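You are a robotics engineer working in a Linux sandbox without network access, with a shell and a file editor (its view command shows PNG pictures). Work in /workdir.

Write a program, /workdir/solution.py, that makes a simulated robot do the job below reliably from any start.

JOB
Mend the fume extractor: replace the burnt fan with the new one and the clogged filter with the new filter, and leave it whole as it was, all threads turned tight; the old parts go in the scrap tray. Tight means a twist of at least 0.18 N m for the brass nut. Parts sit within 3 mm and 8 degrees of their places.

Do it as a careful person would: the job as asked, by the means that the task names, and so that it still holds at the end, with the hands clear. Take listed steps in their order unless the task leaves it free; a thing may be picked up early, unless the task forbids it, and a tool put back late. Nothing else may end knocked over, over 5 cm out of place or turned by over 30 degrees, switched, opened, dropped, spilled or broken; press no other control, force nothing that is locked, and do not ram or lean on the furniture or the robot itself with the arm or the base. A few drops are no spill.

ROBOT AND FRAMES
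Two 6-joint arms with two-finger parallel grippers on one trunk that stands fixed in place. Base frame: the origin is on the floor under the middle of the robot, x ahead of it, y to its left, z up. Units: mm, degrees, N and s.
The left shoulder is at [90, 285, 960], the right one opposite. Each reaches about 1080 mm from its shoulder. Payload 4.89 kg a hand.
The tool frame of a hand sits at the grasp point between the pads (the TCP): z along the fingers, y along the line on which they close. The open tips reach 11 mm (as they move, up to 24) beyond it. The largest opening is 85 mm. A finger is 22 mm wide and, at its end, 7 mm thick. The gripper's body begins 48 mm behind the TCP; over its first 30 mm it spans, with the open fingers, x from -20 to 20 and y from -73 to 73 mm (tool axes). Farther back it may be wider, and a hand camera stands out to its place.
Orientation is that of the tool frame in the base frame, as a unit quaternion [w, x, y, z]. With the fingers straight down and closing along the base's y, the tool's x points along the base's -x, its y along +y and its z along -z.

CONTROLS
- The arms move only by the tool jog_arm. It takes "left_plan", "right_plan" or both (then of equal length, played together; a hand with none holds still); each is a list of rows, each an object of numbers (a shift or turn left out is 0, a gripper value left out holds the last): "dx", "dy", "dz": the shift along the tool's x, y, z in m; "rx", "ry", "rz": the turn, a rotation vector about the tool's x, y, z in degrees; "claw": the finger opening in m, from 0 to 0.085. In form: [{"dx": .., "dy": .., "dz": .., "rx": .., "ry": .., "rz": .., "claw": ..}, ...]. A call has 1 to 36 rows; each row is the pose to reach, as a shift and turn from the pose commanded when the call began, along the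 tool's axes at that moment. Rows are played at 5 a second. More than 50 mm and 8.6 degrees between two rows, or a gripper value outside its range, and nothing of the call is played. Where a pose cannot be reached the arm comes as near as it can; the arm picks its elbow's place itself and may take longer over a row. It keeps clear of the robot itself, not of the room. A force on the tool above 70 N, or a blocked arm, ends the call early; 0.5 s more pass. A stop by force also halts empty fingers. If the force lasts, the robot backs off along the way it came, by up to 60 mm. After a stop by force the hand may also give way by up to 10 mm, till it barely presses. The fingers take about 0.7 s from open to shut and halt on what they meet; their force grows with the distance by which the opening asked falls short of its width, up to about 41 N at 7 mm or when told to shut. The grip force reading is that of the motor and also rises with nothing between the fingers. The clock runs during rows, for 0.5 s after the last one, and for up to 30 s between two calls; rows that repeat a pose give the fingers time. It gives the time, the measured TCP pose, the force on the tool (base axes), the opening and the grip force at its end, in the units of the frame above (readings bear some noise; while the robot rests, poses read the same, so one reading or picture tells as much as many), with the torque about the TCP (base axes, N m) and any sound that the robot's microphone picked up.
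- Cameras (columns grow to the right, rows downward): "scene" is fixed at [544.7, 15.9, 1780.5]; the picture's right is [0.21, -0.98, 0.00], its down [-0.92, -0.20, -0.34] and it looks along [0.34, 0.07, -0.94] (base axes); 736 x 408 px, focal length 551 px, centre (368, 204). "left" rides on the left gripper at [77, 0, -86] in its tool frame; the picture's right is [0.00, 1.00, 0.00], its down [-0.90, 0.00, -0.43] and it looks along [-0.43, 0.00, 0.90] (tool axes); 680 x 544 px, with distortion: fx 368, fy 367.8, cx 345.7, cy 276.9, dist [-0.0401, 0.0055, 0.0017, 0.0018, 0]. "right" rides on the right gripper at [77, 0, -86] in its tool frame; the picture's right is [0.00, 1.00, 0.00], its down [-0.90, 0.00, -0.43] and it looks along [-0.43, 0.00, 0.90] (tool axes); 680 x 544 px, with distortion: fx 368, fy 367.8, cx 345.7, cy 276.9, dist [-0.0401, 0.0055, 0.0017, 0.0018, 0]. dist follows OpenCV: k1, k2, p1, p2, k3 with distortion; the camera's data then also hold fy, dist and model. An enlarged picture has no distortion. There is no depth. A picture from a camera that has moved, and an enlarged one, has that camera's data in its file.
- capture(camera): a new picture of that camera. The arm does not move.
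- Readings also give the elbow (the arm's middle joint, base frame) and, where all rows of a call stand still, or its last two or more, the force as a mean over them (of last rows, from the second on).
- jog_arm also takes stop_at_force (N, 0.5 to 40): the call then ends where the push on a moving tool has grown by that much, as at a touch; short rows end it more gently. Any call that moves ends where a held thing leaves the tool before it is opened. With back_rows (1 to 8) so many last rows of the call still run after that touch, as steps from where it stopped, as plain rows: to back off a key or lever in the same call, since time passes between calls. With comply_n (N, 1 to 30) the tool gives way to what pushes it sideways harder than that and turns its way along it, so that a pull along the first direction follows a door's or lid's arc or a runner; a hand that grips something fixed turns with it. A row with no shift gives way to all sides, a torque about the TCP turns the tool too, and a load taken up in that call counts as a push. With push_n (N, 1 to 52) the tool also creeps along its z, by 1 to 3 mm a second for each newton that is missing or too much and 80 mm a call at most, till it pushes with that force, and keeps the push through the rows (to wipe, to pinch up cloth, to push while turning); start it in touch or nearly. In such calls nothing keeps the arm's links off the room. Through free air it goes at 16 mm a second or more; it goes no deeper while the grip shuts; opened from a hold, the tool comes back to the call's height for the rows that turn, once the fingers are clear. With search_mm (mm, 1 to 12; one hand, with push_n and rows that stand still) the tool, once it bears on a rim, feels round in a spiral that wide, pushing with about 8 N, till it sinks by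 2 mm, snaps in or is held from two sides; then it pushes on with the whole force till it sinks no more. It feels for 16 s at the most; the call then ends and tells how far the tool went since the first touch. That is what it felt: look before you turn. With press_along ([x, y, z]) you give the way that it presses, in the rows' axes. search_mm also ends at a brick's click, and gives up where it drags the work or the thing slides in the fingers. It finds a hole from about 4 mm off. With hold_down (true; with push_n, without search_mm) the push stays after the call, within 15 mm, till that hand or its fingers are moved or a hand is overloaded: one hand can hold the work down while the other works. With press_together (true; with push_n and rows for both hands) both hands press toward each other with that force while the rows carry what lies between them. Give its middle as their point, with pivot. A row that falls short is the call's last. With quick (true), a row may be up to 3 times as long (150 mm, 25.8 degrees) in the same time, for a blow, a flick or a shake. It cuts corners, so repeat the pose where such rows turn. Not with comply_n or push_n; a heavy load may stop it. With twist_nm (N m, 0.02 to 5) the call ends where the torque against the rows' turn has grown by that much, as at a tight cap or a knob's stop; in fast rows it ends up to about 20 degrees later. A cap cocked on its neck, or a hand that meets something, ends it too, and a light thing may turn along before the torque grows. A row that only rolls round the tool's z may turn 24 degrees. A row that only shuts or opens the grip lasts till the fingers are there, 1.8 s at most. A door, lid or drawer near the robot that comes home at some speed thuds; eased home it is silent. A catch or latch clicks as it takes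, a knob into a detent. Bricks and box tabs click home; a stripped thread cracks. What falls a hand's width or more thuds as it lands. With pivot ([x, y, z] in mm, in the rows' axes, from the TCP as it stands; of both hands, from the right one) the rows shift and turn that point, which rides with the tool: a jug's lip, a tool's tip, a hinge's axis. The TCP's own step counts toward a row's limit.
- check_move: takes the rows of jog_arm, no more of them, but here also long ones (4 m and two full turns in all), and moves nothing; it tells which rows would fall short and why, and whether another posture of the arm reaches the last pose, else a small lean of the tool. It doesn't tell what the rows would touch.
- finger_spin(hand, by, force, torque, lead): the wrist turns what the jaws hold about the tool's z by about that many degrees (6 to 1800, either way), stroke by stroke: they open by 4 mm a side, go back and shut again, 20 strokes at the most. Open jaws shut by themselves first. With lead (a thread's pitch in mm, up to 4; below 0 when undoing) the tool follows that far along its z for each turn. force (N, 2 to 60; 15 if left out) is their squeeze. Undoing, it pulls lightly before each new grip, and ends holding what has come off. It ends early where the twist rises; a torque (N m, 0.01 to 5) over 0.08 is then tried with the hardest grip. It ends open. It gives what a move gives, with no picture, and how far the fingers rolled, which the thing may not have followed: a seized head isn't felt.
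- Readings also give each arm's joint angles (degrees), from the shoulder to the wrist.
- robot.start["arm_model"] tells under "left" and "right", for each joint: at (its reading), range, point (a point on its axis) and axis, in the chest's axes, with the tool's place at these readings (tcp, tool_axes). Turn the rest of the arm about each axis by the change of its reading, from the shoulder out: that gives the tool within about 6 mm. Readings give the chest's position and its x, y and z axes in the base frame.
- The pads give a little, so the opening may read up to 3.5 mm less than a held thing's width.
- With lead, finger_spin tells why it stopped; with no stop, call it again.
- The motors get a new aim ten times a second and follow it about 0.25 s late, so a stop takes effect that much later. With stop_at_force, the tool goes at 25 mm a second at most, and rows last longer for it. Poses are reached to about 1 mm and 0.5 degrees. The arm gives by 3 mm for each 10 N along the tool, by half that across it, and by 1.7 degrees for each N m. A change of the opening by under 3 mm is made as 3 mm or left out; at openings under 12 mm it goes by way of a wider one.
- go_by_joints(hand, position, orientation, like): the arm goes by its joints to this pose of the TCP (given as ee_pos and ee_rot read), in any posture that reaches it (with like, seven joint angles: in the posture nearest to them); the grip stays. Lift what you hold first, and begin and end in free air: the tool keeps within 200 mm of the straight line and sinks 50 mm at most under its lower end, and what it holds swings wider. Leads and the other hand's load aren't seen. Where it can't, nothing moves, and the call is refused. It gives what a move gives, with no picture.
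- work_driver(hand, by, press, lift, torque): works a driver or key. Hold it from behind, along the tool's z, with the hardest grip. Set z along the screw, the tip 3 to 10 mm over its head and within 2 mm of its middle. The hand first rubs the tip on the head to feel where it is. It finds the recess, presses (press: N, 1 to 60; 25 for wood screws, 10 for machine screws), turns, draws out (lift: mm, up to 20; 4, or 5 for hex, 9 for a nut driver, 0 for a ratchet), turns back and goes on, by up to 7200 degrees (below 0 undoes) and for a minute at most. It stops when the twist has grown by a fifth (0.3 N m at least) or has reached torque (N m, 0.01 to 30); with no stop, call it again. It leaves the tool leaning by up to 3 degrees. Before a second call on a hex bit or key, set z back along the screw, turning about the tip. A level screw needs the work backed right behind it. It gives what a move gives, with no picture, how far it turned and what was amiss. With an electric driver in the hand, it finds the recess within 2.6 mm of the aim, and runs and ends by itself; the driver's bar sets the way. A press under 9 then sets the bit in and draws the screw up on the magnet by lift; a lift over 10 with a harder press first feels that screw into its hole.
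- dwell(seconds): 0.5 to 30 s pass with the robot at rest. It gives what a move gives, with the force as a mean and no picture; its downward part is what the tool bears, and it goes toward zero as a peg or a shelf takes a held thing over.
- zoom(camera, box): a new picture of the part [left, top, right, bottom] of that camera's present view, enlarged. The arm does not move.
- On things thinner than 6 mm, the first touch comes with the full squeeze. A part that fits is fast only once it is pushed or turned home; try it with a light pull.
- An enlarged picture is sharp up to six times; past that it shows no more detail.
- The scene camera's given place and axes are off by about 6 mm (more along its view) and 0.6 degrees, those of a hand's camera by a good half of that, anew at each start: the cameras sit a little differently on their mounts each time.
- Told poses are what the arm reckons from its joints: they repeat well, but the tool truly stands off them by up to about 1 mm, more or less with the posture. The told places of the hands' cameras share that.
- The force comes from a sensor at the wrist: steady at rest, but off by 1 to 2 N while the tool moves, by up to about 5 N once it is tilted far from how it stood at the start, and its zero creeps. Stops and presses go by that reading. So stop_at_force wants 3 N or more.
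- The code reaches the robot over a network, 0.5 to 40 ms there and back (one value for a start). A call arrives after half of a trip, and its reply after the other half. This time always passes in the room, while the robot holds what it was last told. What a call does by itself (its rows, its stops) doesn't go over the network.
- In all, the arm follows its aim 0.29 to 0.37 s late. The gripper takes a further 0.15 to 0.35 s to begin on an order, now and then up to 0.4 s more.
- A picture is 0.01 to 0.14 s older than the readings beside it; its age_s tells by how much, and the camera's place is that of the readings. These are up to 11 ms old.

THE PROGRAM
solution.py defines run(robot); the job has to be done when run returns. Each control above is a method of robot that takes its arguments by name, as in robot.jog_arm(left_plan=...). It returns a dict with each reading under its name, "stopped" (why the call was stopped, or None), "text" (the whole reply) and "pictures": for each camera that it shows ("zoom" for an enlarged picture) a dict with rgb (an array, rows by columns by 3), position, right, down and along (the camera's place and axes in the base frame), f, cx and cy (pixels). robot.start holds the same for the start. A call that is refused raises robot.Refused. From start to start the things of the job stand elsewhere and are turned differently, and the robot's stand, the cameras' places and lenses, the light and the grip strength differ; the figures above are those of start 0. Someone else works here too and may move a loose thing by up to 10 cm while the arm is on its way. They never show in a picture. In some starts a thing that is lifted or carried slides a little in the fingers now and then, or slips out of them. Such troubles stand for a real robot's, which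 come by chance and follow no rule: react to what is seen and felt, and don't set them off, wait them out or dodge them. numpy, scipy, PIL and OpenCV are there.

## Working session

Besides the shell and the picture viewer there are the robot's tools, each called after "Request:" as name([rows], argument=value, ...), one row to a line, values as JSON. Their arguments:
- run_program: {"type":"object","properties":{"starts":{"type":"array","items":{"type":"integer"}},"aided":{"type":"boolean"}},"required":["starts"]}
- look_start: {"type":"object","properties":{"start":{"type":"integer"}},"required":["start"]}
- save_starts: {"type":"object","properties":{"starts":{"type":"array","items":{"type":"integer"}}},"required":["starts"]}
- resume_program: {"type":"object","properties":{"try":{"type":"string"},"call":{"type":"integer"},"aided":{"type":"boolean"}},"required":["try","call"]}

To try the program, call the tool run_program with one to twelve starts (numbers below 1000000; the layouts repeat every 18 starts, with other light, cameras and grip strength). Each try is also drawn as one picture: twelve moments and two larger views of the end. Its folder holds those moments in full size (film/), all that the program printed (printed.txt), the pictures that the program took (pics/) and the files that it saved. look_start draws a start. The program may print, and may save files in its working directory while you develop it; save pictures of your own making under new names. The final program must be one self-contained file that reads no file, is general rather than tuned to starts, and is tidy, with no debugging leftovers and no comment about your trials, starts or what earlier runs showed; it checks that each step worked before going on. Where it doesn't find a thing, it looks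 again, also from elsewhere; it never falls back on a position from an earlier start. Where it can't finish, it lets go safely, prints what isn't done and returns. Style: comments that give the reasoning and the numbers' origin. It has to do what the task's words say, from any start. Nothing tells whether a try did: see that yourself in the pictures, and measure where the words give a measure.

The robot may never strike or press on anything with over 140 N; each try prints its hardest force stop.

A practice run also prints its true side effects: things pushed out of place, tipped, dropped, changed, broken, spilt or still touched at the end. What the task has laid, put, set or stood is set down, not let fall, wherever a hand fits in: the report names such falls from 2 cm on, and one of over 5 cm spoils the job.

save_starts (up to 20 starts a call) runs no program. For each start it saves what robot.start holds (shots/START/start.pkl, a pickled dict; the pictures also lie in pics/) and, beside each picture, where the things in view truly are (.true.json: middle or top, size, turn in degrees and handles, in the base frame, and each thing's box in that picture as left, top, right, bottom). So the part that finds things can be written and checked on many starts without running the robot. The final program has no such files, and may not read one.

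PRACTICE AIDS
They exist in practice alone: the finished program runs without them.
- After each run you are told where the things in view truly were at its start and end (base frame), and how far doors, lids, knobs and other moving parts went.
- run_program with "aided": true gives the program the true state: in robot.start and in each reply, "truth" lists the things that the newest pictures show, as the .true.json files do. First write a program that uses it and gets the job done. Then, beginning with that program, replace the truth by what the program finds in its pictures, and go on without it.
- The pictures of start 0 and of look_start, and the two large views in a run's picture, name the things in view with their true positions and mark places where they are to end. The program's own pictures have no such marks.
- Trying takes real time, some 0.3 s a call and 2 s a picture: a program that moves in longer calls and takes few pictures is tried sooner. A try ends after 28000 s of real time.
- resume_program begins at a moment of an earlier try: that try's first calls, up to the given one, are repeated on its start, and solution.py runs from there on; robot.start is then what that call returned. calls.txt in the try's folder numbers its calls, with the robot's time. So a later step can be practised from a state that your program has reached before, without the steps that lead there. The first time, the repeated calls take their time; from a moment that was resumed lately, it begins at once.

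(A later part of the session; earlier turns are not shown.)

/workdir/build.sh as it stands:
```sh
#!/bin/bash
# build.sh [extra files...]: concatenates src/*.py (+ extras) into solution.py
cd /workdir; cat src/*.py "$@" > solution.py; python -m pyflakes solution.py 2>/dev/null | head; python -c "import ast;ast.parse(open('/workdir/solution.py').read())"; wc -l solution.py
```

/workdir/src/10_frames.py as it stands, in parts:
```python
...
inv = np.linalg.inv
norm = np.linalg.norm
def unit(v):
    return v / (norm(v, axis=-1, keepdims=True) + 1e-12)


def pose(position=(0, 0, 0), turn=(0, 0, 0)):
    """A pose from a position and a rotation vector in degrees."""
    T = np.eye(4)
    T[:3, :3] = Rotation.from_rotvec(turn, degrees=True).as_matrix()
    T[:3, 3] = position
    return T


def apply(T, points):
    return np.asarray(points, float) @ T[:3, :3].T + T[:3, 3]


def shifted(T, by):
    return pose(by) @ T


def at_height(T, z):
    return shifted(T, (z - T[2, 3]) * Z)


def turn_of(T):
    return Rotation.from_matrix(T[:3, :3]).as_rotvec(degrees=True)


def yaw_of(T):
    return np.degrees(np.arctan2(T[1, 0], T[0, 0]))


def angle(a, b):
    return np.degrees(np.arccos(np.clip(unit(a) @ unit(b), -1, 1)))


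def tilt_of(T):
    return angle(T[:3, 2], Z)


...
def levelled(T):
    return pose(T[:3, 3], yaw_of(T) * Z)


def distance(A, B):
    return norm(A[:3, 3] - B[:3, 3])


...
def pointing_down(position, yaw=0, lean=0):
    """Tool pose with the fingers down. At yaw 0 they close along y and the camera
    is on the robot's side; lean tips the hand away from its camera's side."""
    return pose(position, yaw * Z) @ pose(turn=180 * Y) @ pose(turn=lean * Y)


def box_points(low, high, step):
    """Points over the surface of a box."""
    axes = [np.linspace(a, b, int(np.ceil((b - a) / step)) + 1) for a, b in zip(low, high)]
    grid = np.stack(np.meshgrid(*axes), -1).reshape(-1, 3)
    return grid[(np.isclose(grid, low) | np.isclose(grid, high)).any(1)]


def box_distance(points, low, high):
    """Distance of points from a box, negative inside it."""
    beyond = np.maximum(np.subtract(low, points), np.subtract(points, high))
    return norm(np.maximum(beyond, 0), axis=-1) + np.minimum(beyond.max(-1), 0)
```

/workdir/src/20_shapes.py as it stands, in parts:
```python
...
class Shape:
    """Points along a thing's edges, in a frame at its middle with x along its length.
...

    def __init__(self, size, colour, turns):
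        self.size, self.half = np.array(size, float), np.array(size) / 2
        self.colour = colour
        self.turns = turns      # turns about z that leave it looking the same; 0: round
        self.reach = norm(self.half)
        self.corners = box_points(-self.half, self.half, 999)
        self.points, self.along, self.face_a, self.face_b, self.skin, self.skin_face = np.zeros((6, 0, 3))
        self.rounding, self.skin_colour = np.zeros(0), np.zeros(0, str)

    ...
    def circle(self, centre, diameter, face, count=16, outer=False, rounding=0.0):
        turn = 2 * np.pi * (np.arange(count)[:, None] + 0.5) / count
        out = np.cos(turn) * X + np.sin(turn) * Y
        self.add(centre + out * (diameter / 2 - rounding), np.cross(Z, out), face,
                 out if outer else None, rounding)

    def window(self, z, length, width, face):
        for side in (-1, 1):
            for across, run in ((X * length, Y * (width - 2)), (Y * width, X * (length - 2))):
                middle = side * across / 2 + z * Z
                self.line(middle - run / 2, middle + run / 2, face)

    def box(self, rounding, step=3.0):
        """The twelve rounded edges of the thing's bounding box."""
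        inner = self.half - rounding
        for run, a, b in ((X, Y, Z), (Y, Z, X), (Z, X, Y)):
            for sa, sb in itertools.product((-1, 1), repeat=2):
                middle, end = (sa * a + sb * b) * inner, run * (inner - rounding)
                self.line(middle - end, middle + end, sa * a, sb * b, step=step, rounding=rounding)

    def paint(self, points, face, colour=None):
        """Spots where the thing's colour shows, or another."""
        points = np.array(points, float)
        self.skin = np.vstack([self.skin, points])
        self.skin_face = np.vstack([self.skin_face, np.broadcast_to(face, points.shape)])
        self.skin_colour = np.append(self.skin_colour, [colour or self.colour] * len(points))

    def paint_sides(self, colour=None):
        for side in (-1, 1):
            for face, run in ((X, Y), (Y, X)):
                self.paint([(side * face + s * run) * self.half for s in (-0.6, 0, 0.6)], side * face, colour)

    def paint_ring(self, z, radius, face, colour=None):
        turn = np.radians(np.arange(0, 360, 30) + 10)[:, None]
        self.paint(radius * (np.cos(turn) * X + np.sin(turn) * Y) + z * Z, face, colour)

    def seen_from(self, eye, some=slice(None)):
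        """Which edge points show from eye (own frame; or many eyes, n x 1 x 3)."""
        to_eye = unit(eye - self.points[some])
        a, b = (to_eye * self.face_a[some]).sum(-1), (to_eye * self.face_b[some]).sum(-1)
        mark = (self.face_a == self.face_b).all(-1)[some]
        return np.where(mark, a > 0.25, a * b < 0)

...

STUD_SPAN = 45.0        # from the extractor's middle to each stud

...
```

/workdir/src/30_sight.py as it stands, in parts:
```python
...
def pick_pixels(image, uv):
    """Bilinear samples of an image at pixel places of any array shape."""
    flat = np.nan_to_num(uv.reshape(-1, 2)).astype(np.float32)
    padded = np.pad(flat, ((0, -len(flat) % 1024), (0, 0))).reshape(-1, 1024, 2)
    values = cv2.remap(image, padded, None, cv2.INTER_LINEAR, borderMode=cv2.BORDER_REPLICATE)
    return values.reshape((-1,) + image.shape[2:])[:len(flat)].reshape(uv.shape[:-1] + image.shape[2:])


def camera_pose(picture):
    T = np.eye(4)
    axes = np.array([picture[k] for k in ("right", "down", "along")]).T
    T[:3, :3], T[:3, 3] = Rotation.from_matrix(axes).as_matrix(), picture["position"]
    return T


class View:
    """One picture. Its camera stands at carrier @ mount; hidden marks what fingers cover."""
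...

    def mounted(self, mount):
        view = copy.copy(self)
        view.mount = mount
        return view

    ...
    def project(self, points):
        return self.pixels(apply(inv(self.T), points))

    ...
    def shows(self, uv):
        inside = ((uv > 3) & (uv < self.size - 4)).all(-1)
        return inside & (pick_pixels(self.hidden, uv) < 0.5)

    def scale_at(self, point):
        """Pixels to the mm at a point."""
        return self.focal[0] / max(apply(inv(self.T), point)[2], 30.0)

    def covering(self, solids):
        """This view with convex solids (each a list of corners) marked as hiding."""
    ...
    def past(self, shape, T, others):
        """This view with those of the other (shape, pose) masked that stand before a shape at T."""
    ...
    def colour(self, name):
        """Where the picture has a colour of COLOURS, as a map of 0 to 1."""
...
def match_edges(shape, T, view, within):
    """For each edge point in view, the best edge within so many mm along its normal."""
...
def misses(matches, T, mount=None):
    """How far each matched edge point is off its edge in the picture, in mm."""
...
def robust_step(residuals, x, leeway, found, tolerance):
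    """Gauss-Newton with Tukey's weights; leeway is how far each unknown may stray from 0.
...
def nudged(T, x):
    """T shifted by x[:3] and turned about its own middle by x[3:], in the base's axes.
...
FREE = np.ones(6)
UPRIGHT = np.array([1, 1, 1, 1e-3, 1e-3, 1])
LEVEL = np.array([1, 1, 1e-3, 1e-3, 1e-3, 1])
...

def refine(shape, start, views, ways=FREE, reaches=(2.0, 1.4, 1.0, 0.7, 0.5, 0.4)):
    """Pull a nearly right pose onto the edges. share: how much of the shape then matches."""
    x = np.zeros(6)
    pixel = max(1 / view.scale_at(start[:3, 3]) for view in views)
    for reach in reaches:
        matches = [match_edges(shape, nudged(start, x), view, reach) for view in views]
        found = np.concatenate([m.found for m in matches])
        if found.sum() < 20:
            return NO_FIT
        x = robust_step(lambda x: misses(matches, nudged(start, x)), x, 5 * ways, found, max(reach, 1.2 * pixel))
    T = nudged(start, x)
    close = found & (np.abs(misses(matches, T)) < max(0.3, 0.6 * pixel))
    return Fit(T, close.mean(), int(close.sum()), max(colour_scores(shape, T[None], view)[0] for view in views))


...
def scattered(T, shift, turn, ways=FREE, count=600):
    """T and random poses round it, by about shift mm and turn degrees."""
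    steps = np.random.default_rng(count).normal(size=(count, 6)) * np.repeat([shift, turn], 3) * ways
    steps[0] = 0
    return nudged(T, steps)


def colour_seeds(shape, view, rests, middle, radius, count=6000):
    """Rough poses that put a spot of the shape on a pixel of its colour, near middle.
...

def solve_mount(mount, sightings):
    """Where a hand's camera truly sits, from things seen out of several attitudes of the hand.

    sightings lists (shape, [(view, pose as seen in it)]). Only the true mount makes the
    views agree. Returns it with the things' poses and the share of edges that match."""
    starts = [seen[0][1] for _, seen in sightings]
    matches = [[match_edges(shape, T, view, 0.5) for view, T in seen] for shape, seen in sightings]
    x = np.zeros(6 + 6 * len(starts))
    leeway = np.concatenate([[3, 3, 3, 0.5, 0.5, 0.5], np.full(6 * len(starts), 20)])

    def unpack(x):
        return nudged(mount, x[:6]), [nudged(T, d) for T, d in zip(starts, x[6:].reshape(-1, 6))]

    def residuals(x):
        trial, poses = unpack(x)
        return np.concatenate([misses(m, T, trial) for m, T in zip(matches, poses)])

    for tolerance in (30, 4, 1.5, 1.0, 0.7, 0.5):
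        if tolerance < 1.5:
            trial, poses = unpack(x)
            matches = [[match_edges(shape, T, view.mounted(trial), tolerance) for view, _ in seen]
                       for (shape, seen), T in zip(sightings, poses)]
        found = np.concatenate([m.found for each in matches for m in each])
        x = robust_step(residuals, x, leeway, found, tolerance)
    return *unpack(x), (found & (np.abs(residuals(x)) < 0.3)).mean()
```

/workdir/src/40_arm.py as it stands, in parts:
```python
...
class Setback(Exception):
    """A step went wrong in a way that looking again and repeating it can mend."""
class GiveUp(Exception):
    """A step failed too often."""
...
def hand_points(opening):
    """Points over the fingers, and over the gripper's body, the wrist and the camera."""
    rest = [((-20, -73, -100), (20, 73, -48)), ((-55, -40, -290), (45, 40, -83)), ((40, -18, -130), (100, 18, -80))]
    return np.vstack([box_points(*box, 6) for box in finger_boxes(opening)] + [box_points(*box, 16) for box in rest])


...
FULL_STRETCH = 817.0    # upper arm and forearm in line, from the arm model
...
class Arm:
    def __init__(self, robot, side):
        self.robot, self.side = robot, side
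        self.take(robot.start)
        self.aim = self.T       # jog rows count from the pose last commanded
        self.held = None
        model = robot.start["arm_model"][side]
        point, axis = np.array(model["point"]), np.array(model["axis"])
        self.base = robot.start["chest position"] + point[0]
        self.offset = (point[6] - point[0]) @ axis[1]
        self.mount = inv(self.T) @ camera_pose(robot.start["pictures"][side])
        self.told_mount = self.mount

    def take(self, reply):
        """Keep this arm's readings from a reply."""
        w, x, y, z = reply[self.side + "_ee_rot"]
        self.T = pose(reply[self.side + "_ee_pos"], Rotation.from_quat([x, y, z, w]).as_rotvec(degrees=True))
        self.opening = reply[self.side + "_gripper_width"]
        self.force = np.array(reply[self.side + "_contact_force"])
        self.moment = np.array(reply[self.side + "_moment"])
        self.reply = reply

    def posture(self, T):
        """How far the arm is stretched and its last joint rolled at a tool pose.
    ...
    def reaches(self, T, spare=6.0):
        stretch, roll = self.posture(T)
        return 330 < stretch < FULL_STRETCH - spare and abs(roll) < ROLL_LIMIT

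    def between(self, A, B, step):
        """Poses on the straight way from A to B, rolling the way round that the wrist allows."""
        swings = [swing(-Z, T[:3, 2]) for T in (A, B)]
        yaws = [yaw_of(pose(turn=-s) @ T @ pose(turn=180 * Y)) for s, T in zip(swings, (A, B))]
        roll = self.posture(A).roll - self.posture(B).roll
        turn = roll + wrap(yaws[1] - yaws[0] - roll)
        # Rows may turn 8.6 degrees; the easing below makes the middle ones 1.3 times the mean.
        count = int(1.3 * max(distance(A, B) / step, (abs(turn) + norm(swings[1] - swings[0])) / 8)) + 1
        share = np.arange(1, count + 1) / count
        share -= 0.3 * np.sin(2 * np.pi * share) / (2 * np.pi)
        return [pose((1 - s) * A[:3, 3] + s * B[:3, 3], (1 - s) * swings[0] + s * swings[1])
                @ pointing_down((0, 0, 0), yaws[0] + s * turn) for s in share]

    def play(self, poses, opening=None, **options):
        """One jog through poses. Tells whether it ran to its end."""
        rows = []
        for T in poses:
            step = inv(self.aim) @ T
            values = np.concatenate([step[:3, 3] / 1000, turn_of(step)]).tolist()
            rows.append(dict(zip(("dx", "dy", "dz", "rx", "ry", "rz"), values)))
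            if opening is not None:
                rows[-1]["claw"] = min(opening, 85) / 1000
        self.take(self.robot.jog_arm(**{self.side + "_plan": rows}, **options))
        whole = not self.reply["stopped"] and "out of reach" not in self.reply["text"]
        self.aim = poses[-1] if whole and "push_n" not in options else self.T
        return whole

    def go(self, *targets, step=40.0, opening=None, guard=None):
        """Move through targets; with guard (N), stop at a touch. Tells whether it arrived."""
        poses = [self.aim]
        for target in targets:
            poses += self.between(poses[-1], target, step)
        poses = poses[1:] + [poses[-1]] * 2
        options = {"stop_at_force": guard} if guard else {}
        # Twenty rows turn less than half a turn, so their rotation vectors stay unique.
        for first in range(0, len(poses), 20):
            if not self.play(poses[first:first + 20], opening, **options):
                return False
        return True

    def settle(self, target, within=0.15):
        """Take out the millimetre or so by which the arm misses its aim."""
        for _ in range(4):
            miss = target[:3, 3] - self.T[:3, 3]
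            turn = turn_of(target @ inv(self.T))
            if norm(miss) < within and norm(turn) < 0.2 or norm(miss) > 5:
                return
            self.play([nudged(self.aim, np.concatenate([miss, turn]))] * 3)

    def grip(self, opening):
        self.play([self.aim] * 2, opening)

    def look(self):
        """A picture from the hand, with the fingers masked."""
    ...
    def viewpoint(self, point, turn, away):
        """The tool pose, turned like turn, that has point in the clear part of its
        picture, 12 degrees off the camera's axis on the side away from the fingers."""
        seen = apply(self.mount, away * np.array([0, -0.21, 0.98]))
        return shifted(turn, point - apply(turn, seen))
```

View /workdir/view/a.png

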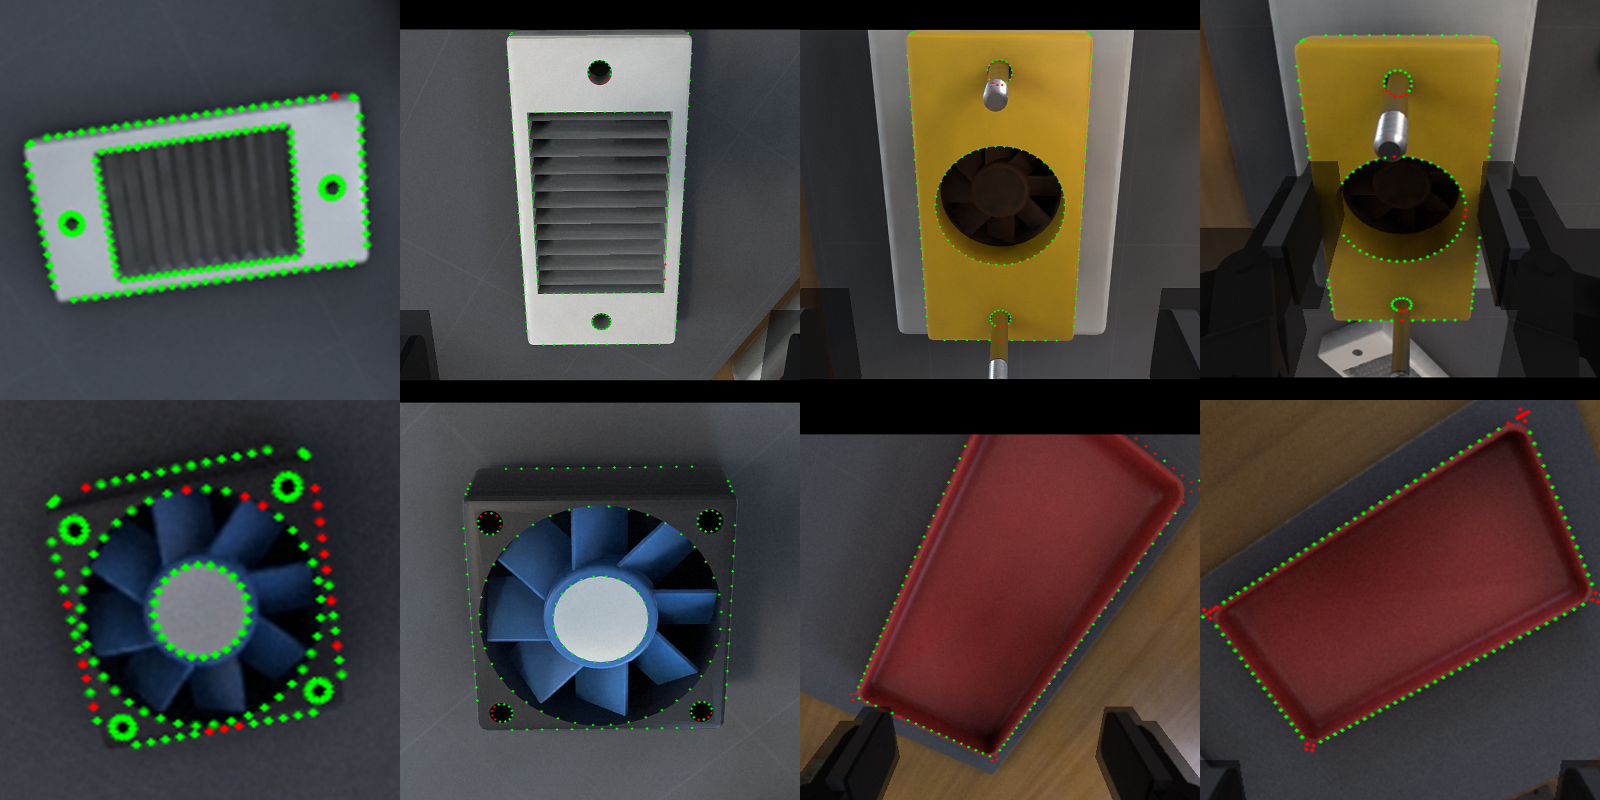

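```bash
cd /workdir && python - <<'EOF'
s=open('src/20_shapes.py').read()
i=s.index('STUD_SPAN = 45.0')
s=s[:i]+'''# The studs stand 45 mm to each side of the case's middle and end 91 mm over it;
# the two pins for the fan end 26 mm over it.
STUD_SPAN, STUD_TOP, PIN_TOP = 45.0, 91.0, 26.0


def plate_shape(thickness, colour, bore=None):
    """Duct, filters and grille: 112 x 56 mm with two holes and a bore or a window,
    alike from both sides."""
    shape = Shape((112, 56, thickness), colour, 2, two_faced=True)
    shape.box(2.0, step=4)
    shape.paint_sides()
    for side in (-1, 1):
        z = side * thickness / 2
        for end in (-1, 1):
            shape.circle(end * STUD_SPAN * X + z * Z, 7.2, side * Z)
            shape.paint([(end * x, y, z) for x in (37, 45, 53) for y in (-24, -18, 18, 24)], side * Z)
        shape.paint([(x, y, z) for x in (-24, -8, 8, 24) for y in (-25.5, 25.5)], side * Z)
        if bore:
            shape.circle(z * Z, bore, side * Z, count=48)
        else:
            shape.window(z, 65.7, 45.7, side * Z)
    return shape


def fan_shape(blades, frame):
    """50 x 50 x 20 mm with four corner holes, open on top and shut below."""
    shape = Shape((50, 50, 20), blades, 4)
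    shape.box(2.0)
    for side, x, y in itertools.product((-1, 1), repeat=3):
        shape.circle(np.array([20 * x, 20 * y, 10 * side]), 4.2, side * Z, count=12)
    shape.circle(10 * Z, 46, Z, count=40)
    shape.circle(9.2 * Z, 18.1, Z, count=24)
    shape.paint_ring(6, 15, Z)
    shape.paint_ring(-10, 15, -Z, frame)
    shape.paint_sides(frame)
    return shape


def nut_shape():
    """A knurled head, 26 mm across and 9 mm high, on a hub of 6 mm."""
    shape = Shape((26, 26, 15), "yellow", 12)
    shape.circle(7.5 * Z, 6.4, Z, count=24)
    shape.circle(-7.5 * Z, 6.4, -Z, count=24)
    shape.circle(-7.5 * Z, 13, -Z, count=24)
    shape.circle(6.1 * Z, 26, Z, count=48, outer=True, rounding=1.4)
    shape.circle(-1.0 * Z, 26, -Z, count=48, outer=True, rounding=1.4)
    shape.paint_ring(7.5, 8, Z)
    shape.paint_ring(-1.5, 10, -Z)
    return shape


def case_shape():
    """160 x 96 x 36 mm; white on grey looks 0.3 mm larger."""
    shape = Shape((160.3, 96.3, 36), "white", 2)
    shape.box(4.5, step=4)
    shape.paint([(x, y, 18) for x in (-70, 70) for y in (-38, -19, 0, 19, 38)], Z)
    shape.paint([(x, y, 18) for x in (-45, -15, 15, 45) for y in (-40, 40)], Z)
    shape.solids += [((x - 3, -3, 18), (x + 3, 3, STUD_TOP)) for x in (-STUD_SPAN, STUD_SPAN)]
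    return shape


def tray_shape():
    """210 x 110 x 24 mm, with walls of 3 mm and a floor of 4 mm. Only its rim is sharp."""
    shape = Shape((210, 110, 24), "red", 2)
    shape.window(11, 210, 110, Z, corner=8)
    shape.paint([(x, y, 12) for x in (-80, -40, 0, 40, 80) for y in (-35, 0, 35)], Z)
    shape.solids = [(-shape.half, (105, 55, -8))]
    for side in (-1, 1):
        shape.solids += [((103 * side - 2, -55, -12), (103 * side + 2, 55, 12)),
                         ((-105, 53 * side - 2, -12), (105, 53 * side + 2, 12))]
    return shape


'''
s=s.replace('''    def __init__(self, size, colour, turns):
        self.size, self.half = np.array(size, float), np.array(size) / 2
        self.colour = colour
        self.turns = turns      # turns about z that leave it looking the same; 0: round
''','''    def __init__(self, size, colour, turns, two_faced=False):
        self.size, self.half = np.array(size, float), np.array(size) / 2
        self.colour, self.two_faced = colour, two_faced
        self.turns = [pose(turn=360 * k / turns * Z) for k in range(turns)]     # that leave it the same
        self.solids = [(-self.half, self.half)]
''')
s=s.replace('''    def window(self, z, length, width, face):
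        for side in (-1, 1):
            for across, run in ((X * length, Y * (width - 2)), (Y * width, X * (length - 2))):''','''    def window(self, z, length, width, face, corner=1):
        for side in (-1, 1):
            for across, run in ((X * length, Y * (width - 2 * corner)), (Y * width, X * (length - 2 * corner))):''')
s=s.replace('''    def seen_from(self, eye, some''','''    def alike(self, T, other):
        """Of the poses that look like T, the one turned most like other."""
        flips = [np.eye(4), pose(turn=180 * X)][:1 + self.two_faced]
        return min((T @ flip @ turn for flip in flips for turn in self.turns),
                   key=lambda S: norm(S[:3, :3] - other[:3, :3]) + 2 * norm(S[:3, 2] - other[:3, 2]))

    def seen_from(self, eye, some''')
open('src/20_shapes.py','w').write(s)

s=open('src/30_sight.py').read()
i=s.index('def solve_mount')
s=s[:i]+'''def solve_mount(mount, parts, sightings):
    """Where a hand's camera truly sits, from one thing seen out of several attitudes.

    parts lists the thing's (shape, pose in it), sightings each picture's (views of these
    parts, pose as seen in it). Only the true mount makes them agree. Returns it with the
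    thing's pose and the share of edges that then match."""
    start = levelled(sightings[0][1])
    x, leeway = np.zeros(12), np.concatenate([[5, 5, 5, 0.5, 0.5, 0.5], 20 * UPRIGHT])
    matches = [[match_edges(shape, T @ place, views[k], 0.5) for views, T in sightings]
               for k, (shape, place) in enumerate(parts)]

    def residuals(x):
        return np.concatenate([misses(each, nudged(start, x[6:]) @ place, nudged(mount, x[:6]))
                               for each, (_, place) in zip(matches, parts)])

    for tolerance in (40, 4, 1.5, 1.0, 0.7, 0.5):
        if tolerance < 1.5:
            matches = [[match_edges(shape, nudged(start, x[6:]) @ place, m.view.mounted(nudged(mount, x[:6])), tolerance)
                        for m in each] for each, (shape, place) in zip(matches, parts)]
        found = np.concatenate([m.found for each in matches for m in each])
        x = robust_step(residuals, x, leeway, found, tolerance)
    return nudged(mount, x[:6]), levelled(nudged(start, x[6:])), (found & (np.abs(residuals(x)) < 0.35)).mean()


'''
s=s.replace('''def refine(shape, start''','''def good(fit):
    """A right pose matches 70 to 95 % of its edges, chance ones under half."""
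    return fit.share > 0.55 and fit.count > 40 and fit.colour > 0.4


def refine(shape, start''')
s=s.replace('''    def mounted(self, mount):''','''    def from_tool(self):
        """This view in the frame of the tool that carries the camera."""
        view = copy.copy(self)
        view.carrier = np.eye(4)
        return view

    def mounted(self, mount):''')
open('src/30_sight.py','w').write(s)

s=open('src/40_arm.py').read()
s=s.replace('''        self.robot, self.side = robot, side
        self.take(robot.start)''','''        self.robot, self.side = robot, side
        self.shift = np.zeros(3)    # added to its readings so that both arms agree
        self.take(robot.start)''')
s=s.replace('''        self.T = pose(reply[self.side + "_ee_pos"], Rotation''','''        self.T = pose(reply[self.side + "_ee_pos"] + self.shift, Rotation''')
s=s.replace('''        self.force = np.array(reply[self.side + "_contact_force"])
        self.moment = np.array(reply[self.side + "_moment"])
        self.reply = reply
''','''        self.reply, self.stop = reply, reply["stopped"] or ""
''')
s=s.replace('''    def between(self, A, B, step):''','''    def eased(self, T, spare=5.0):
        """T, leant outward just enough to come within reach; a degree gains 4.5 mm."""
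        outward = unit((T[:3, 3] - self.base) * (1, 1, 0))
        for _ in range(40):
            if self.posture(T).stretch < FULL_STRETCH - spare:
                break
            T = nudged(T, np.concatenate([np.zeros(3), 0.3 * np.cross(outward, Z)]))
        return T

    def between(self, A, B, step):''')
s=s.replace('''        whole = not self.reply["stopped"] and "out of reach" not in self.reply["text"]
        self.aim = poses[-1] if whole and "push_n" not in options else self.T
        return whole
''','''        whole = not self.stop and "out of reach" not in self.reply["text"]
        self.aim = poses[-1] if whole and "push_n" not in options else self.T
        if self.held and ("left the tool" in self.stop or self.opening < self.held.shape.size[1] - 6):
            thing = self.let_go()
            thing.lost = True
            raise Setback(f"the {thing.name} slipped out of the fingers")
        return whole

    def let_go(self):
        thing, self.held = self.held, None
        thing.rest_on(None)
        return thing
''')
s=s.replace('''        options = {"stop_at_force": guard} if guard else {}
''','''        options = {"stop_at_force": guard} if guard else {}
''')
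s=s.replace('''            if not self.play(poses[first:first + 20], opening, **options):
                return False
        return True
''','''            if not self.play(poses[first:first + 20], opening, **options):
                if not guard:
                    raise Setback(f"the {self.side} arm did not arrive: {self.stop or 'out of reach'}")
                return False
        return True
''')
i=s.index('    def settle('); j=s.index('    def grip(')
s=s[:i]+'''    def creep(self, target, up, heights):
        """Come down to target in steps, learning by how much the arm misses its aim.

        Each move lands with a steady bias and 0.25 mm of scatter, so each corrects a
        part. Returns the aim that gives target, or None after a touch."""
        aim = target
        for height in heights:
            if not self.go(shifted(aim, height * up), step=5, guard=5):
                return None
            miss = shifted(target, height * up)[:3, 3] - self.T[:3, 3]
            aim = shifted(aim, 0.55 * np.clip(miss, -1.5, 1.5))
        return aim

'''+s[j:]
open('src/40_arm.py','w').write(s)
EOF
sed -i '/^G=dict/d' dev.py
cat > src/50_bench.py <<'EOF'
# ----------------------------------------------------------------------------
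# The bench: where things are, how the hands get about, and how they look.
# ----------------------------------------------------------------------------

class Thing:
    """A thing of the job. Its pose rides with what it rests on: a hand, the case or nothing."""

    def __init__(self, name, shape, seat=None):
        self.name, self.shape = name, shape
        self.seat = None if seat is None else pose(seat)    # its place in the case's frame
        self.parent = self.local = None
        self.lost = True

    @property
    def T(self):
        return self.local if self.parent is None else self.parent.T @ self.local

    @T.setter
    def T(self, T):
        self.local = T if self.parent is None else inv(self.parent.T) @ T
        self.lost = False

    def rest_on(self, parent):
        T, self.parent = self.T, parent
        self.T = T


FIRST_GUESS = np.array([750.0, 0, 760])     # a bench top in front of the robot; only to aim the first look
CELL = 4.0                                  # mm, of the map of the mat


class Bench:
    def __init__(self, robot):
        self.robot = robot
        self.arms = [Arm(robot, side) for side in ("left", "right")]
        self.active = None
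        # Seats: the case's top is 18 mm over its middle, and the parts stack up from there.
        self.case = Thing("case", case_shape())
        self.old_fan = Thing("burnt fan", fan_shape("brown", "brown"), 28 * Z)
        self.new_fan = Thing("new fan", fan_shape("blue", "black"), 28 * Z)
        self.duct = Thing("duct", plate_shape(14, "yellow", bore=43.7), 45 * Z)
        self.old_filter = Thing("clogged filter", plate_shape(16, "tan"), 60 * Z)
        self.new_filter = Thing("new filter", plate_shape(16, "white"), 60 * Z)
        self.grille = Thing("grille", plate_shape(10, "teal"), 73 * Z)
        self.nuts = [Thing(name, nut_shape(), (x, 0, 85.5))
                     for name, x in (("first nut", STUD_SPAN), ("second nut", -STUD_SPAN))]
        self.tray = Thing("scrap tray", tray_shape())
        self.stack = [self.old_fan, self.duct, self.old_filter, self.grille] + self.nuts
        self.things = [self.case, self.new_fan, self.new_filter, self.tray] + self.stack
        self.floor = FIRST_GUESS[2]     # the mat's height
        self.mat = None

    def known(self, *but):
        return [t for t in self.things if not t.lost and t not in but]

    # --- Getting about ---

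    def gaps(self, points, *but):
        """The least distance of points from each solid that comes near them."""
        gaps = [99.0]
        for thing in self.known(*but):
            local = apply(inv(thing.T), points)
            local = local[norm(local, axis=1) < thing.shape.reach + 40]
            if len(local):
                gaps += [box_distance(local, *box).min() for box in thing.shape.solids]
        return np.array(gaps)

    def use(self, arm):
        """One hand works at a time; the other waits out of its way."""
        if self.active not in (None, arm):
            self.withdraw(self.active)
        self.active = arm

    def withdraw(self, arm):
        home = pointing_down(arm.base + (420, np.sign(arm.base[1]) * 40, 140))
        self.travel(arm, home)
        self.active = None

    def travel(self, arm, target, opening=None):
        """Go up, across and down, as low as is clear of the things by 12 mm.

        Things that are not of the job, such as batteries, stand up to 45 mm high."""
        points = hand_points(round(max(arm.opening, opening or 0)))
        if arm.held:
            half = arm.held.shape.half
            points = np.vstack([points, apply(arm.held.local, box_points(-half, half, 6))])

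        def clearance(poses):
            cloud = np.vstack([apply(T, points) for T in poses])
            return min(self.gaps(cloud, arm.held).min(), cloud[:, 2].min() - self.floor - 38)

        ends = [arm.aim, target]
        short = distance(*ends) < 25 and norm(turn_of(inv(arm.aim) @ target)) < 20
        needed = min(12, clearance(ends) - 1) if short else 12
        low = min(T[2, 3] for T in ends)
        for level in np.arange(low, low + 260, 6):
            A, B = (arm.eased(at_height(T, level)) if T[2, 3] < level else T for T in ends)
            if clearance([A] + arm.between(A, B, 20)) >= needed:
                break
        step = 25 if arm.held else 40
        if A is not ends[0]:
            arm.go(A, step=step)
        arm.go(*([B] if B is target else [B, target]), step=step, opening=opening)

    # --- Looking ---

    def viewpoints(self, arm, point, away, tilts=(0, 12, 24)):
        """The tool poses in reach and above all things from which a hand sees point."""
        leans = [tilt * np.array([np.cos(a), np.sin(a), 0]) for tilt in tilts
                 for a in np.radians(range(0, 360, 45) if tilt else [0])]
        poses = [arm.viewpoint(point, pose(turn=lean) @ pointing_down((0, 0, 0), yaw), away)
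                 for lean in leans for yaw in range(-180, 180, 20)]
        poses = [T for T in poses if arm.reaches(T, 15) and abs(arm.posture(T).roll) < 150]
        return [T for T in poses if apply(T, hand_points(85))[:, 2].min() > self.floor + 60]

    def look_at(self, point, away, unlike=()):
        """A picture of point from the handiest side that differs from the earlier views unlike."""
        def cost(choice):
            arm, T = choice
            sight = (T @ arm.mount)[:3, 3] - point
            likeness = sum(max(0, 35 - angle(sight, view.T[:3, 3] - point)) for view in unlike)
            return (angle(T[:3, 2], -Z) + 0.08 * abs(arm.posture(T).roll - arm.posture(arm.aim).roll)
                    + 15 * (arm is not self.active) + 2 * likeness)

        choices = [(arm, T) for arm in self.arms for T in self.viewpoints(arm, point, away)]
        for arm, T in sorted(choices, key=cost):
            if self.gaps(apply(T, hand_points(85))).min() > 20:
                self.use(arm)
                self.travel(arm, T, opening=85)
                return arm.look()
        return None

    def overview(self):
        """A picture from the fixed camera, with the hands out of its way."""
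        for arm in self.arms:
            self.withdraw(arm)
        picture = self.robot.capture(camera="scene")["pictures"]["scene"]
        return View(picture, camera_pose(picture), np.eye(4))

    def clear_view(self, thing, T, view):
        return view.past(thing.shape, T, [(t.shape, t.T) for t in self.known(thing, self.tray)])

    def track(self, thing, view, ways=LEVEL):
        """Is the thing still about where it was? If so, its pose is brought up to date."""
        view = self.clear_view(thing, thing.T, view)
        fit = search(thing.shape, scattered(thing.T, 3, 2.5, ways), [view], ways)
        if good(fit) and thing.seat is not None and thing.parent is None:
            # A loose part may have tipped; then a free fit matches clearly more.
            free = search(thing.shape, scattered(fit.T, 2, 6), [view])
            if free.count > 1.2 * fit.count and angle(free.T[:3, 2], fit.T[:3, 2]) > 6:
                return False
        if good(fit):
            thing.T = thing.shape.alike(fit.T, thing.T)
        return good(fit)

    def spot(self, thing, view, near, radius):
        """Likely poses of a thing in one picture: lying flat, and in any other attitude."""
        shape, rng = thing.shape, np.random.default_rng(0)
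        height = self.floor + shape.half[2] + (86 if self.case.local is None else 0)
        doubt = 30 if self.case.local is None else 3
        kinds = [(np.array([pose((0, 0, height + dz)) for dz in doubt * np.linspace(-1, 1, 7)]), UPRIGHT)]
        if thing.seat is not None and self.case.local is not None:
            tips = rng.choice([20] if shape.two_faced else [20, 20, 45, 90, 180], 300) + rng.normal(0, 12, 300)
            tipped = [pose((0, 0, height + rng.exponential(25) - 5), tip * X) @ pose(turn=yaw * Z)
                      for tip, yaw in zip(tips, rng.choice([0, 90], 300) + rng.normal(0, 15, 300))]
            kinds.append((np.array(tipped), FREE))
        # What is known to be something else is left out, or twins would be mixed up.
        twins = [t for t in self.known(thing) if t.shape.colour == shape.colour and t is not self.case]
        view = view.covering([apply(t.T, t.shape.corners) for t in twins])
        fits = []
        for rests, ways in kinds:
            seeds = colour_seeds(shape, view, rests, np.append(near[:2], height), radius, 12000)
            if len(seeds):
                fits.append(search(shape, seeds, [view], ways))
        fits = [fit for fit in fits if fit.share > 0.4 and fit.colour > 0.3 and abs(fit.T[2, 3] - height - 50) < 110]
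        return [fit.T for fit in sorted(fits, key=lambda fit: -fit.share * fit.count)]

    def confirm(self, thing, rough):
        """Measure a thing near a rough pose from two sides. Tells whether it is there."""
        shape, views = thing.shape, []
        for _ in range(2):
            view = self.look_at(rough[:3, 3], 150 + shape.reach, unlike=views)
            if view is None:
                return False
            views.append(self.clear_view(thing, rough, view))
        seeds = np.concatenate([scattered(rough, 3, 5), scattered(rough, 12, 10, count=3000)])
        fit = search(shape, seeds, views)
        if fit.T is None:
            return False
        T = shape.alike(fit.T, np.eye(4))
        if tilt_of(T) < 15:
            flat = refine(shape, levelled(T), views, UPRIGHT)
            fit = flat if flat.count > 0.92 * fit.count else fit
        if good(fit):
            thing.T = shape.alike(fit.T, np.eye(4) if thing.local is None else levelled(thing.T))
        return good(fit)

    def lookouts(self, near):
        """Ever wider looks for something that should be near a point: (view, radius to search)."""
        seen = []
        for _ in range(3):
            seen.append(self.look_at(near, 300, unlike=[view for view in seen if view]))
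            yield seen[-1], 200
        yield self.overview(), 600
        for dx, dy in itertools.product((-80, 100), (0, 200, -200, 400, -400)):
            yield self.look_at(np.append(FIRST_GUESS[:2] + (dx, dy), self.floor), 340), 900

    def hunt(self, thing, near=None, first=()):
        """Find a thing that is not where it was, or not yet known; first are pictures at hand."""
        near = np.append((thing.T[:3, 3] if near is None else near)[:2], self.floor)
        if thing.local is not None:
            thing.rest_on(None)
        thing.lost = True
        for view, radius in itertools.chain(((view, 600) for view in first), self.lookouts(near)):
            if view and any(self.confirm(thing, rough) for rough in self.spot(thing, view, near, radius)):
                return
        raise GiveUp(f"the {thing.name} is nowhere to be seen")

    # --- The first survey ---

    def survey(self):
        """Find the extractor, calibrate both hands' cameras on it, then find the rest."""
        self.hunt(self.grille, FIRST_GUESS, [self.overview()])
        self.case.T = levelled(self.grille.T) @ inv(self.grille.seat)
        for thing in self.stack:
            thing.parent, thing.local, thing.lost = self.case, thing.seat, False
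        first = self.active
        self.case.T = self.calibrate(first)
        self.floor = self.case.T[2, 3] - self.case.shape.half[2]
        middle, along = np.append(self.case.T[:2, 3], self.floor), self.case.T[:3, 0]
        along = along * np.sign(along @ first.base)
        views = [self.look_at(middle + offset * along, 330) for offset in (0, 230)]
        second = self.arms[first is self.arms[0]]
        second.shift = self.case.T[:3, 3] - self.calibrate(second)[:3, 3]
        second.take(second.reply)
        second.aim = shifted(second.aim, second.shift)
        views += [self.look_at(middle - offset * along, 330) for offset in (60, 250)]
        views = [view for view in views if view]
        for thing in (self.tray, self.new_fan, self.new_filter):
            sightings = [(search_count, view) for view in views
                         for search_count in [(view.colour(thing.shape.colour) > view.hidden).sum()]]
            self.hunt(thing, middle, [view for _, view in sorted(sightings, key=lambda s: -s[0])])
        self.map_mat(views)

    def calibrate(self, arm):
        """Look at the extractor out of six unlike attitudes. Returns the case's pose by this arm."""
        self.use(arm)
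        parts = [self.grille, self.case] + self.nuts
        choices = [T for T in self.viewpoints(arm, self.grille.T[:3, 3], 185)
                   if self.gaps(apply(T, hand_points(85))).min() > 25]
        chosen, sightings = [min(choices, key=lambda T: arm.posture(T).roll)], []
        for _ in range(3):
            done = len(sightings) and len(chosen)
            while len(chosen) < done + 6:
                chosen.append(max(choices, key=lambda T: min(
                    norm(T[:3, :3] - C[:3, :3]) + 1.5 * norm(T[:3, 2] - C[:3, 2]) for C in chosen)))
            for T in sorted(chosen[done:], key=lambda T: arm.posture(T).roll):
                self.travel(arm, T, opening=85)
                view = arm.look()
                seeds = scattered(self.grille.T, 5, 2, UPRIGHT, 2000)
                fit = search(self.grille.shape, seeds, [view], UPRIGHT)
                if good(fit):
                    seen = self.grille.shape.alike(fit.T, self.grille.T) @ inv(self.grille.seat)
                    error = seen @ inv(self.case.T)
                    moved = copy.copy(view)
                    moved.carrier = inv(error) @ view.carrier
                    views = [copy.copy(self.clear_view(part, part.T, moved)) for part in parts]
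                    for each in views:
                        each.carrier = view.carrier
                    sightings.append((views, seen))
            if len(sightings) >= 5:
                mount, T, share = solve_mount(arm.mount, [(p.shape, inv(self.case.T) @ p.T) for p in parts], sightings)
                if share > 0.6:
                    arm.mount = mount
                    return T
        raise GiveUp(f"the {arm.side} camera's pictures of the extractor do not agree")

    def map_mat(self, views):
        """How far each place round the case lies inside the grey mat."""
        steps = np.arange(-120, 121) * CELL
        grid = np.stack(np.meshgrid(steps, steps, [0], indexing="ij"), -1)[:, :, 0]
        self.mat_corner = self.case.T[:2, 3] + steps[0]
        grid = grid + np.append(self.case.T[:2, 3], self.floor)
        votes, under = np.zeros((2,) + grid.shape[:2])
        for view in views:
            view = view.covering([apply(t.T, 1.05 * t.shape.corners) for t in self.known()])
            uv = view.project(grid)
            seen = view.shows(uv) & (norm(grid - view.T[:3, 3], axis=-1) < 600)
            votes += seen * (2 * pick_pixels(view.colour("grey"), uv) - 1)
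        for thing in self.known():
            under += box_distance(apply(inv(levelled(thing.T)), grid)[..., :2], -thing.shape.half[:2], thing.shape.half[:2]) < 30
        mat = ((votes > 0) | ((votes == 0) & (under > 0))).astype(np.uint8)
        # Closing takes out the lettering, opening the thin links to other grey things.
        mat = cv2.morphologyEx(mat, cv2.MORPH_CLOSE, np.ones((3, 3)))
        mat = cv2.morphologyEx(mat, cv2.MORPH_OPEN, np.ones((5, 5)))
        labels = cv2.connectedComponents(mat, connectivity=4)[1]
        self.mat = cv2.distanceTransform((labels == labels[120, 120]).astype(np.uint8) * mat, cv2.DIST_L2, 5) * CELL

    def inside_mat(self, points):
        return pick_pixels(self.mat, ((points[..., :2] - self.mat_corner) / CELL)[..., ::-1])


EOF
cat > exp_survey.py <<'EOF'
def run(robot):
    import pickle
    b=Bench(robot)
    try: b.survey()
    finally:
        for t in b.known(*b.stack): print(t.name,np.round(t.T[:3,3],1),'yaw %.1f tilt %.1f'%(yaw_of(t.T),tilt_of(t.T)))
        print([np.round(a.shift,1) for a in b.arms])
    cv2.imwrite('mat.png',np.clip(b.mat*6+60*(b.mat>0),0,255).astype('u1'))
EOF
cat > dbg.py <<'EOF'


# ---- development only ----
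import pickle, time, sys
np.set_printoptions(precision=1, suppress=True, linewidth=200)
LOG=open('log.txt','w')
def log(*a): print(*a,file=LOG,flush=True)
def brief(T): return 'None' if T is None else '%s y%.1f t%.1f'%(T[:3,3],yaw_of(T),tilt_of(T))
_search=search; _n=[0]
def search(shape,poses,views,ways=FREE):
    fit=_search(shape,poses,views,ways); _n[0]+=1
    who=sys._getframe(1).f_code.co_name
    log('   #%d'%_n[0],who,shape.colour,int(shape.size[0]),brief(fit.T),'s%.2f n%d c%.2f'%fit[1:],'' if good(fit) else 'BAD','| from',poses[0,:3,3])
    ims=[]
    for v in views:
        im=v.image.astype('u1').copy(); im[v.hidden>0]=im[v.hidden>0]*0.7
        if fit.T is not None:
            m=match_edges(shape,fit.T,v,.4); uv=v.project(apply(fit.T,m.points)); ok=m.found&(np.abs(misses([m],fit.T))<max(0.3,.6/v.scale_at(fit.T[:3,3])))
            for p,o in zip(uv,ok): cv2.circle(im,(int(p[0]*16),int(p[1]*16)),12,(0,255,0) if o else (255,0,0),-1,cv2.LINE_AA,4)
        ims.append(im)
    cv2.imwrite('s%03d.jpg'%_n[0],np.hstack(ims)[...,::-1])
    if not good(fit) and who!='spot':
        vs=[dict(v.__dict__,image=v.image.astype('u1'),hidden=v.hidden.astype('u1'),cache={}) for v in views]
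        pickle.dump((shape.colour,shape.size,poses[:600],vs,ways),open('s%03d.pkl'%_n[0],'wb'))
    return fit
_take=Arm.take
def take(self,reply):
    _take(self,reply)
    extra=[l for l in reply['text'].split('\n') if not l.startswith(('t:','left_','right_','chest')) and 'joints allow' not in l]
    f=sys._getframe(1); names=[]
    while f and len(names)<4: names.append(f.f_code.co_name); f=f.f_back
    if reply['stopped'] or extra and 'picture' not in str(extra) or 'travel' not in names:
        log('%.0fs'%reply['t'],self.side[0],[n for n in names if n not in('play','go')][0],self.T[:3,3],'w',self.opening,'F',reply[self.side+'_contact_force'],self.stop[:60],[e[:170] for e in extra if e[:30] not in self.stop] or '')
Arm.take=take
_solve=solve_mount
def solve_mount(mount,parts,sightings):
    r=_solve(mount,parts,sightings); log('mount',r[0][:3,3]-mount[:3,3],brief(r[1]),'%.2f'%r[2],len(sightings)); return r
EOF
./build.sh exp_survey.py dbg.py
```

```text
1126 solution.py
```

Request:
run_program(starts=[9])

```text
start 9: the program ran to its end; ended at 301 s after 139 calls; force stops 0; side effects: none; picture: runs/016_start9/film.png
truly, at the start (base frame, mm): new fan middle [922.0, 198.0, 769.0], turned -30.0 degrees; fan duct middle [817.0, 100.0, 825.0], turned -90.0 degrees; new filter middle [841.0, 425.0, 770.0], turned -114.0 degrees; intake grille middle [817.0, 100.0, 853.0], turned -90.0 degrees; brass nut middle [817.0, 145.0, 866.0], turned -90.0 degrees; brass nut middle [817.0, 55.0, 866.0], turned -90.0 degrees; burnt fan middle [817.0, 100.0, 808.0], turned -90.0 degrees; clogged filter middle [817.0, 100.0, 840.0], turned -90.0 degrees; scrap top [837.0, -170.0, 766.0], turned -90.0 degrees; gel bottle cap middle [781.0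, -393.0, 836.0], turned 154.0 degrees; hand gel bottle middle [781.0, -393.0, 794.0], turned 154.0 degrees; scrap tray middle [837.0, -170.0, 774.0], turned -90.0 degrees
truly, at the end (base frame, mm): new fan middle [922.0, 198.0, 769.0], turned -30.0 degrees; fan duct middle [817.0, 100.0, 825.0], turned -90.0 degrees; new filter middle [841.0, 425.0, 770.0], turned -114.0 degrees; intake grille middle [817.0, 100.0, 853.0], turned -90.0 degrees; brass nut middle [817.0, 145.0, 866.0], turned -90.0 degrees; brass nut middle [817.0, 55.0, 866.0], turned -90.0 degrees; burnt fan middle [817.0, 100.0, 808.0], turned -90.0 degrees; clogged filter middle [817.0, 100.0, 840.0], turned -90.0 degrees; scrap top [837.0, -170.0, 766.0], turned -90.0 degrees; rechargeable battery middle [937.0, 351.0, 778.0], turned 21.0 degrees; rechargeable battery middle [937.0, 315.0, 778.0], turned 58.0 degrees; rechargeable battery middle [973.0, 351.0, 778.0], turned -90.0 degrees; circuit board middle [955.0, 495.0, 757.0], turned -90.0 degrees; battery rack middle [955.0, 315.0, 761.0], turned -90.0 degrees; rechargeable battery middle [973.0, 315.0, 778.0], turned -53.0 degrees; rechargeable battery middle [937.0, 279.0, 778.0], turned 95.0 degrees
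truly, parts that move: blue press top turns from 0 (shut) to 20 (open) degrees: 0 at the start, 0 to 0 on the way, 0 at the end; test button slides from 0 (shut) to 2 (open) mm: -0 at the start, -0 to -0 on the way, -0 at the end
case [816.6  99.4 780.1] yaw -90.0 tilt 0.0
new fan [921.4 197.9 769.2] yaw -29.7 tilt 17.0
new filter [840.8 424.3 770. ] yaw 65.6 tilt 0.0
scrap tray [ 836.4 -170.7  774.1] yaw -89.9 tilt 0.0
[array([0., 0., 0.]), array([-0.4,  0. ,  0. ])]
```

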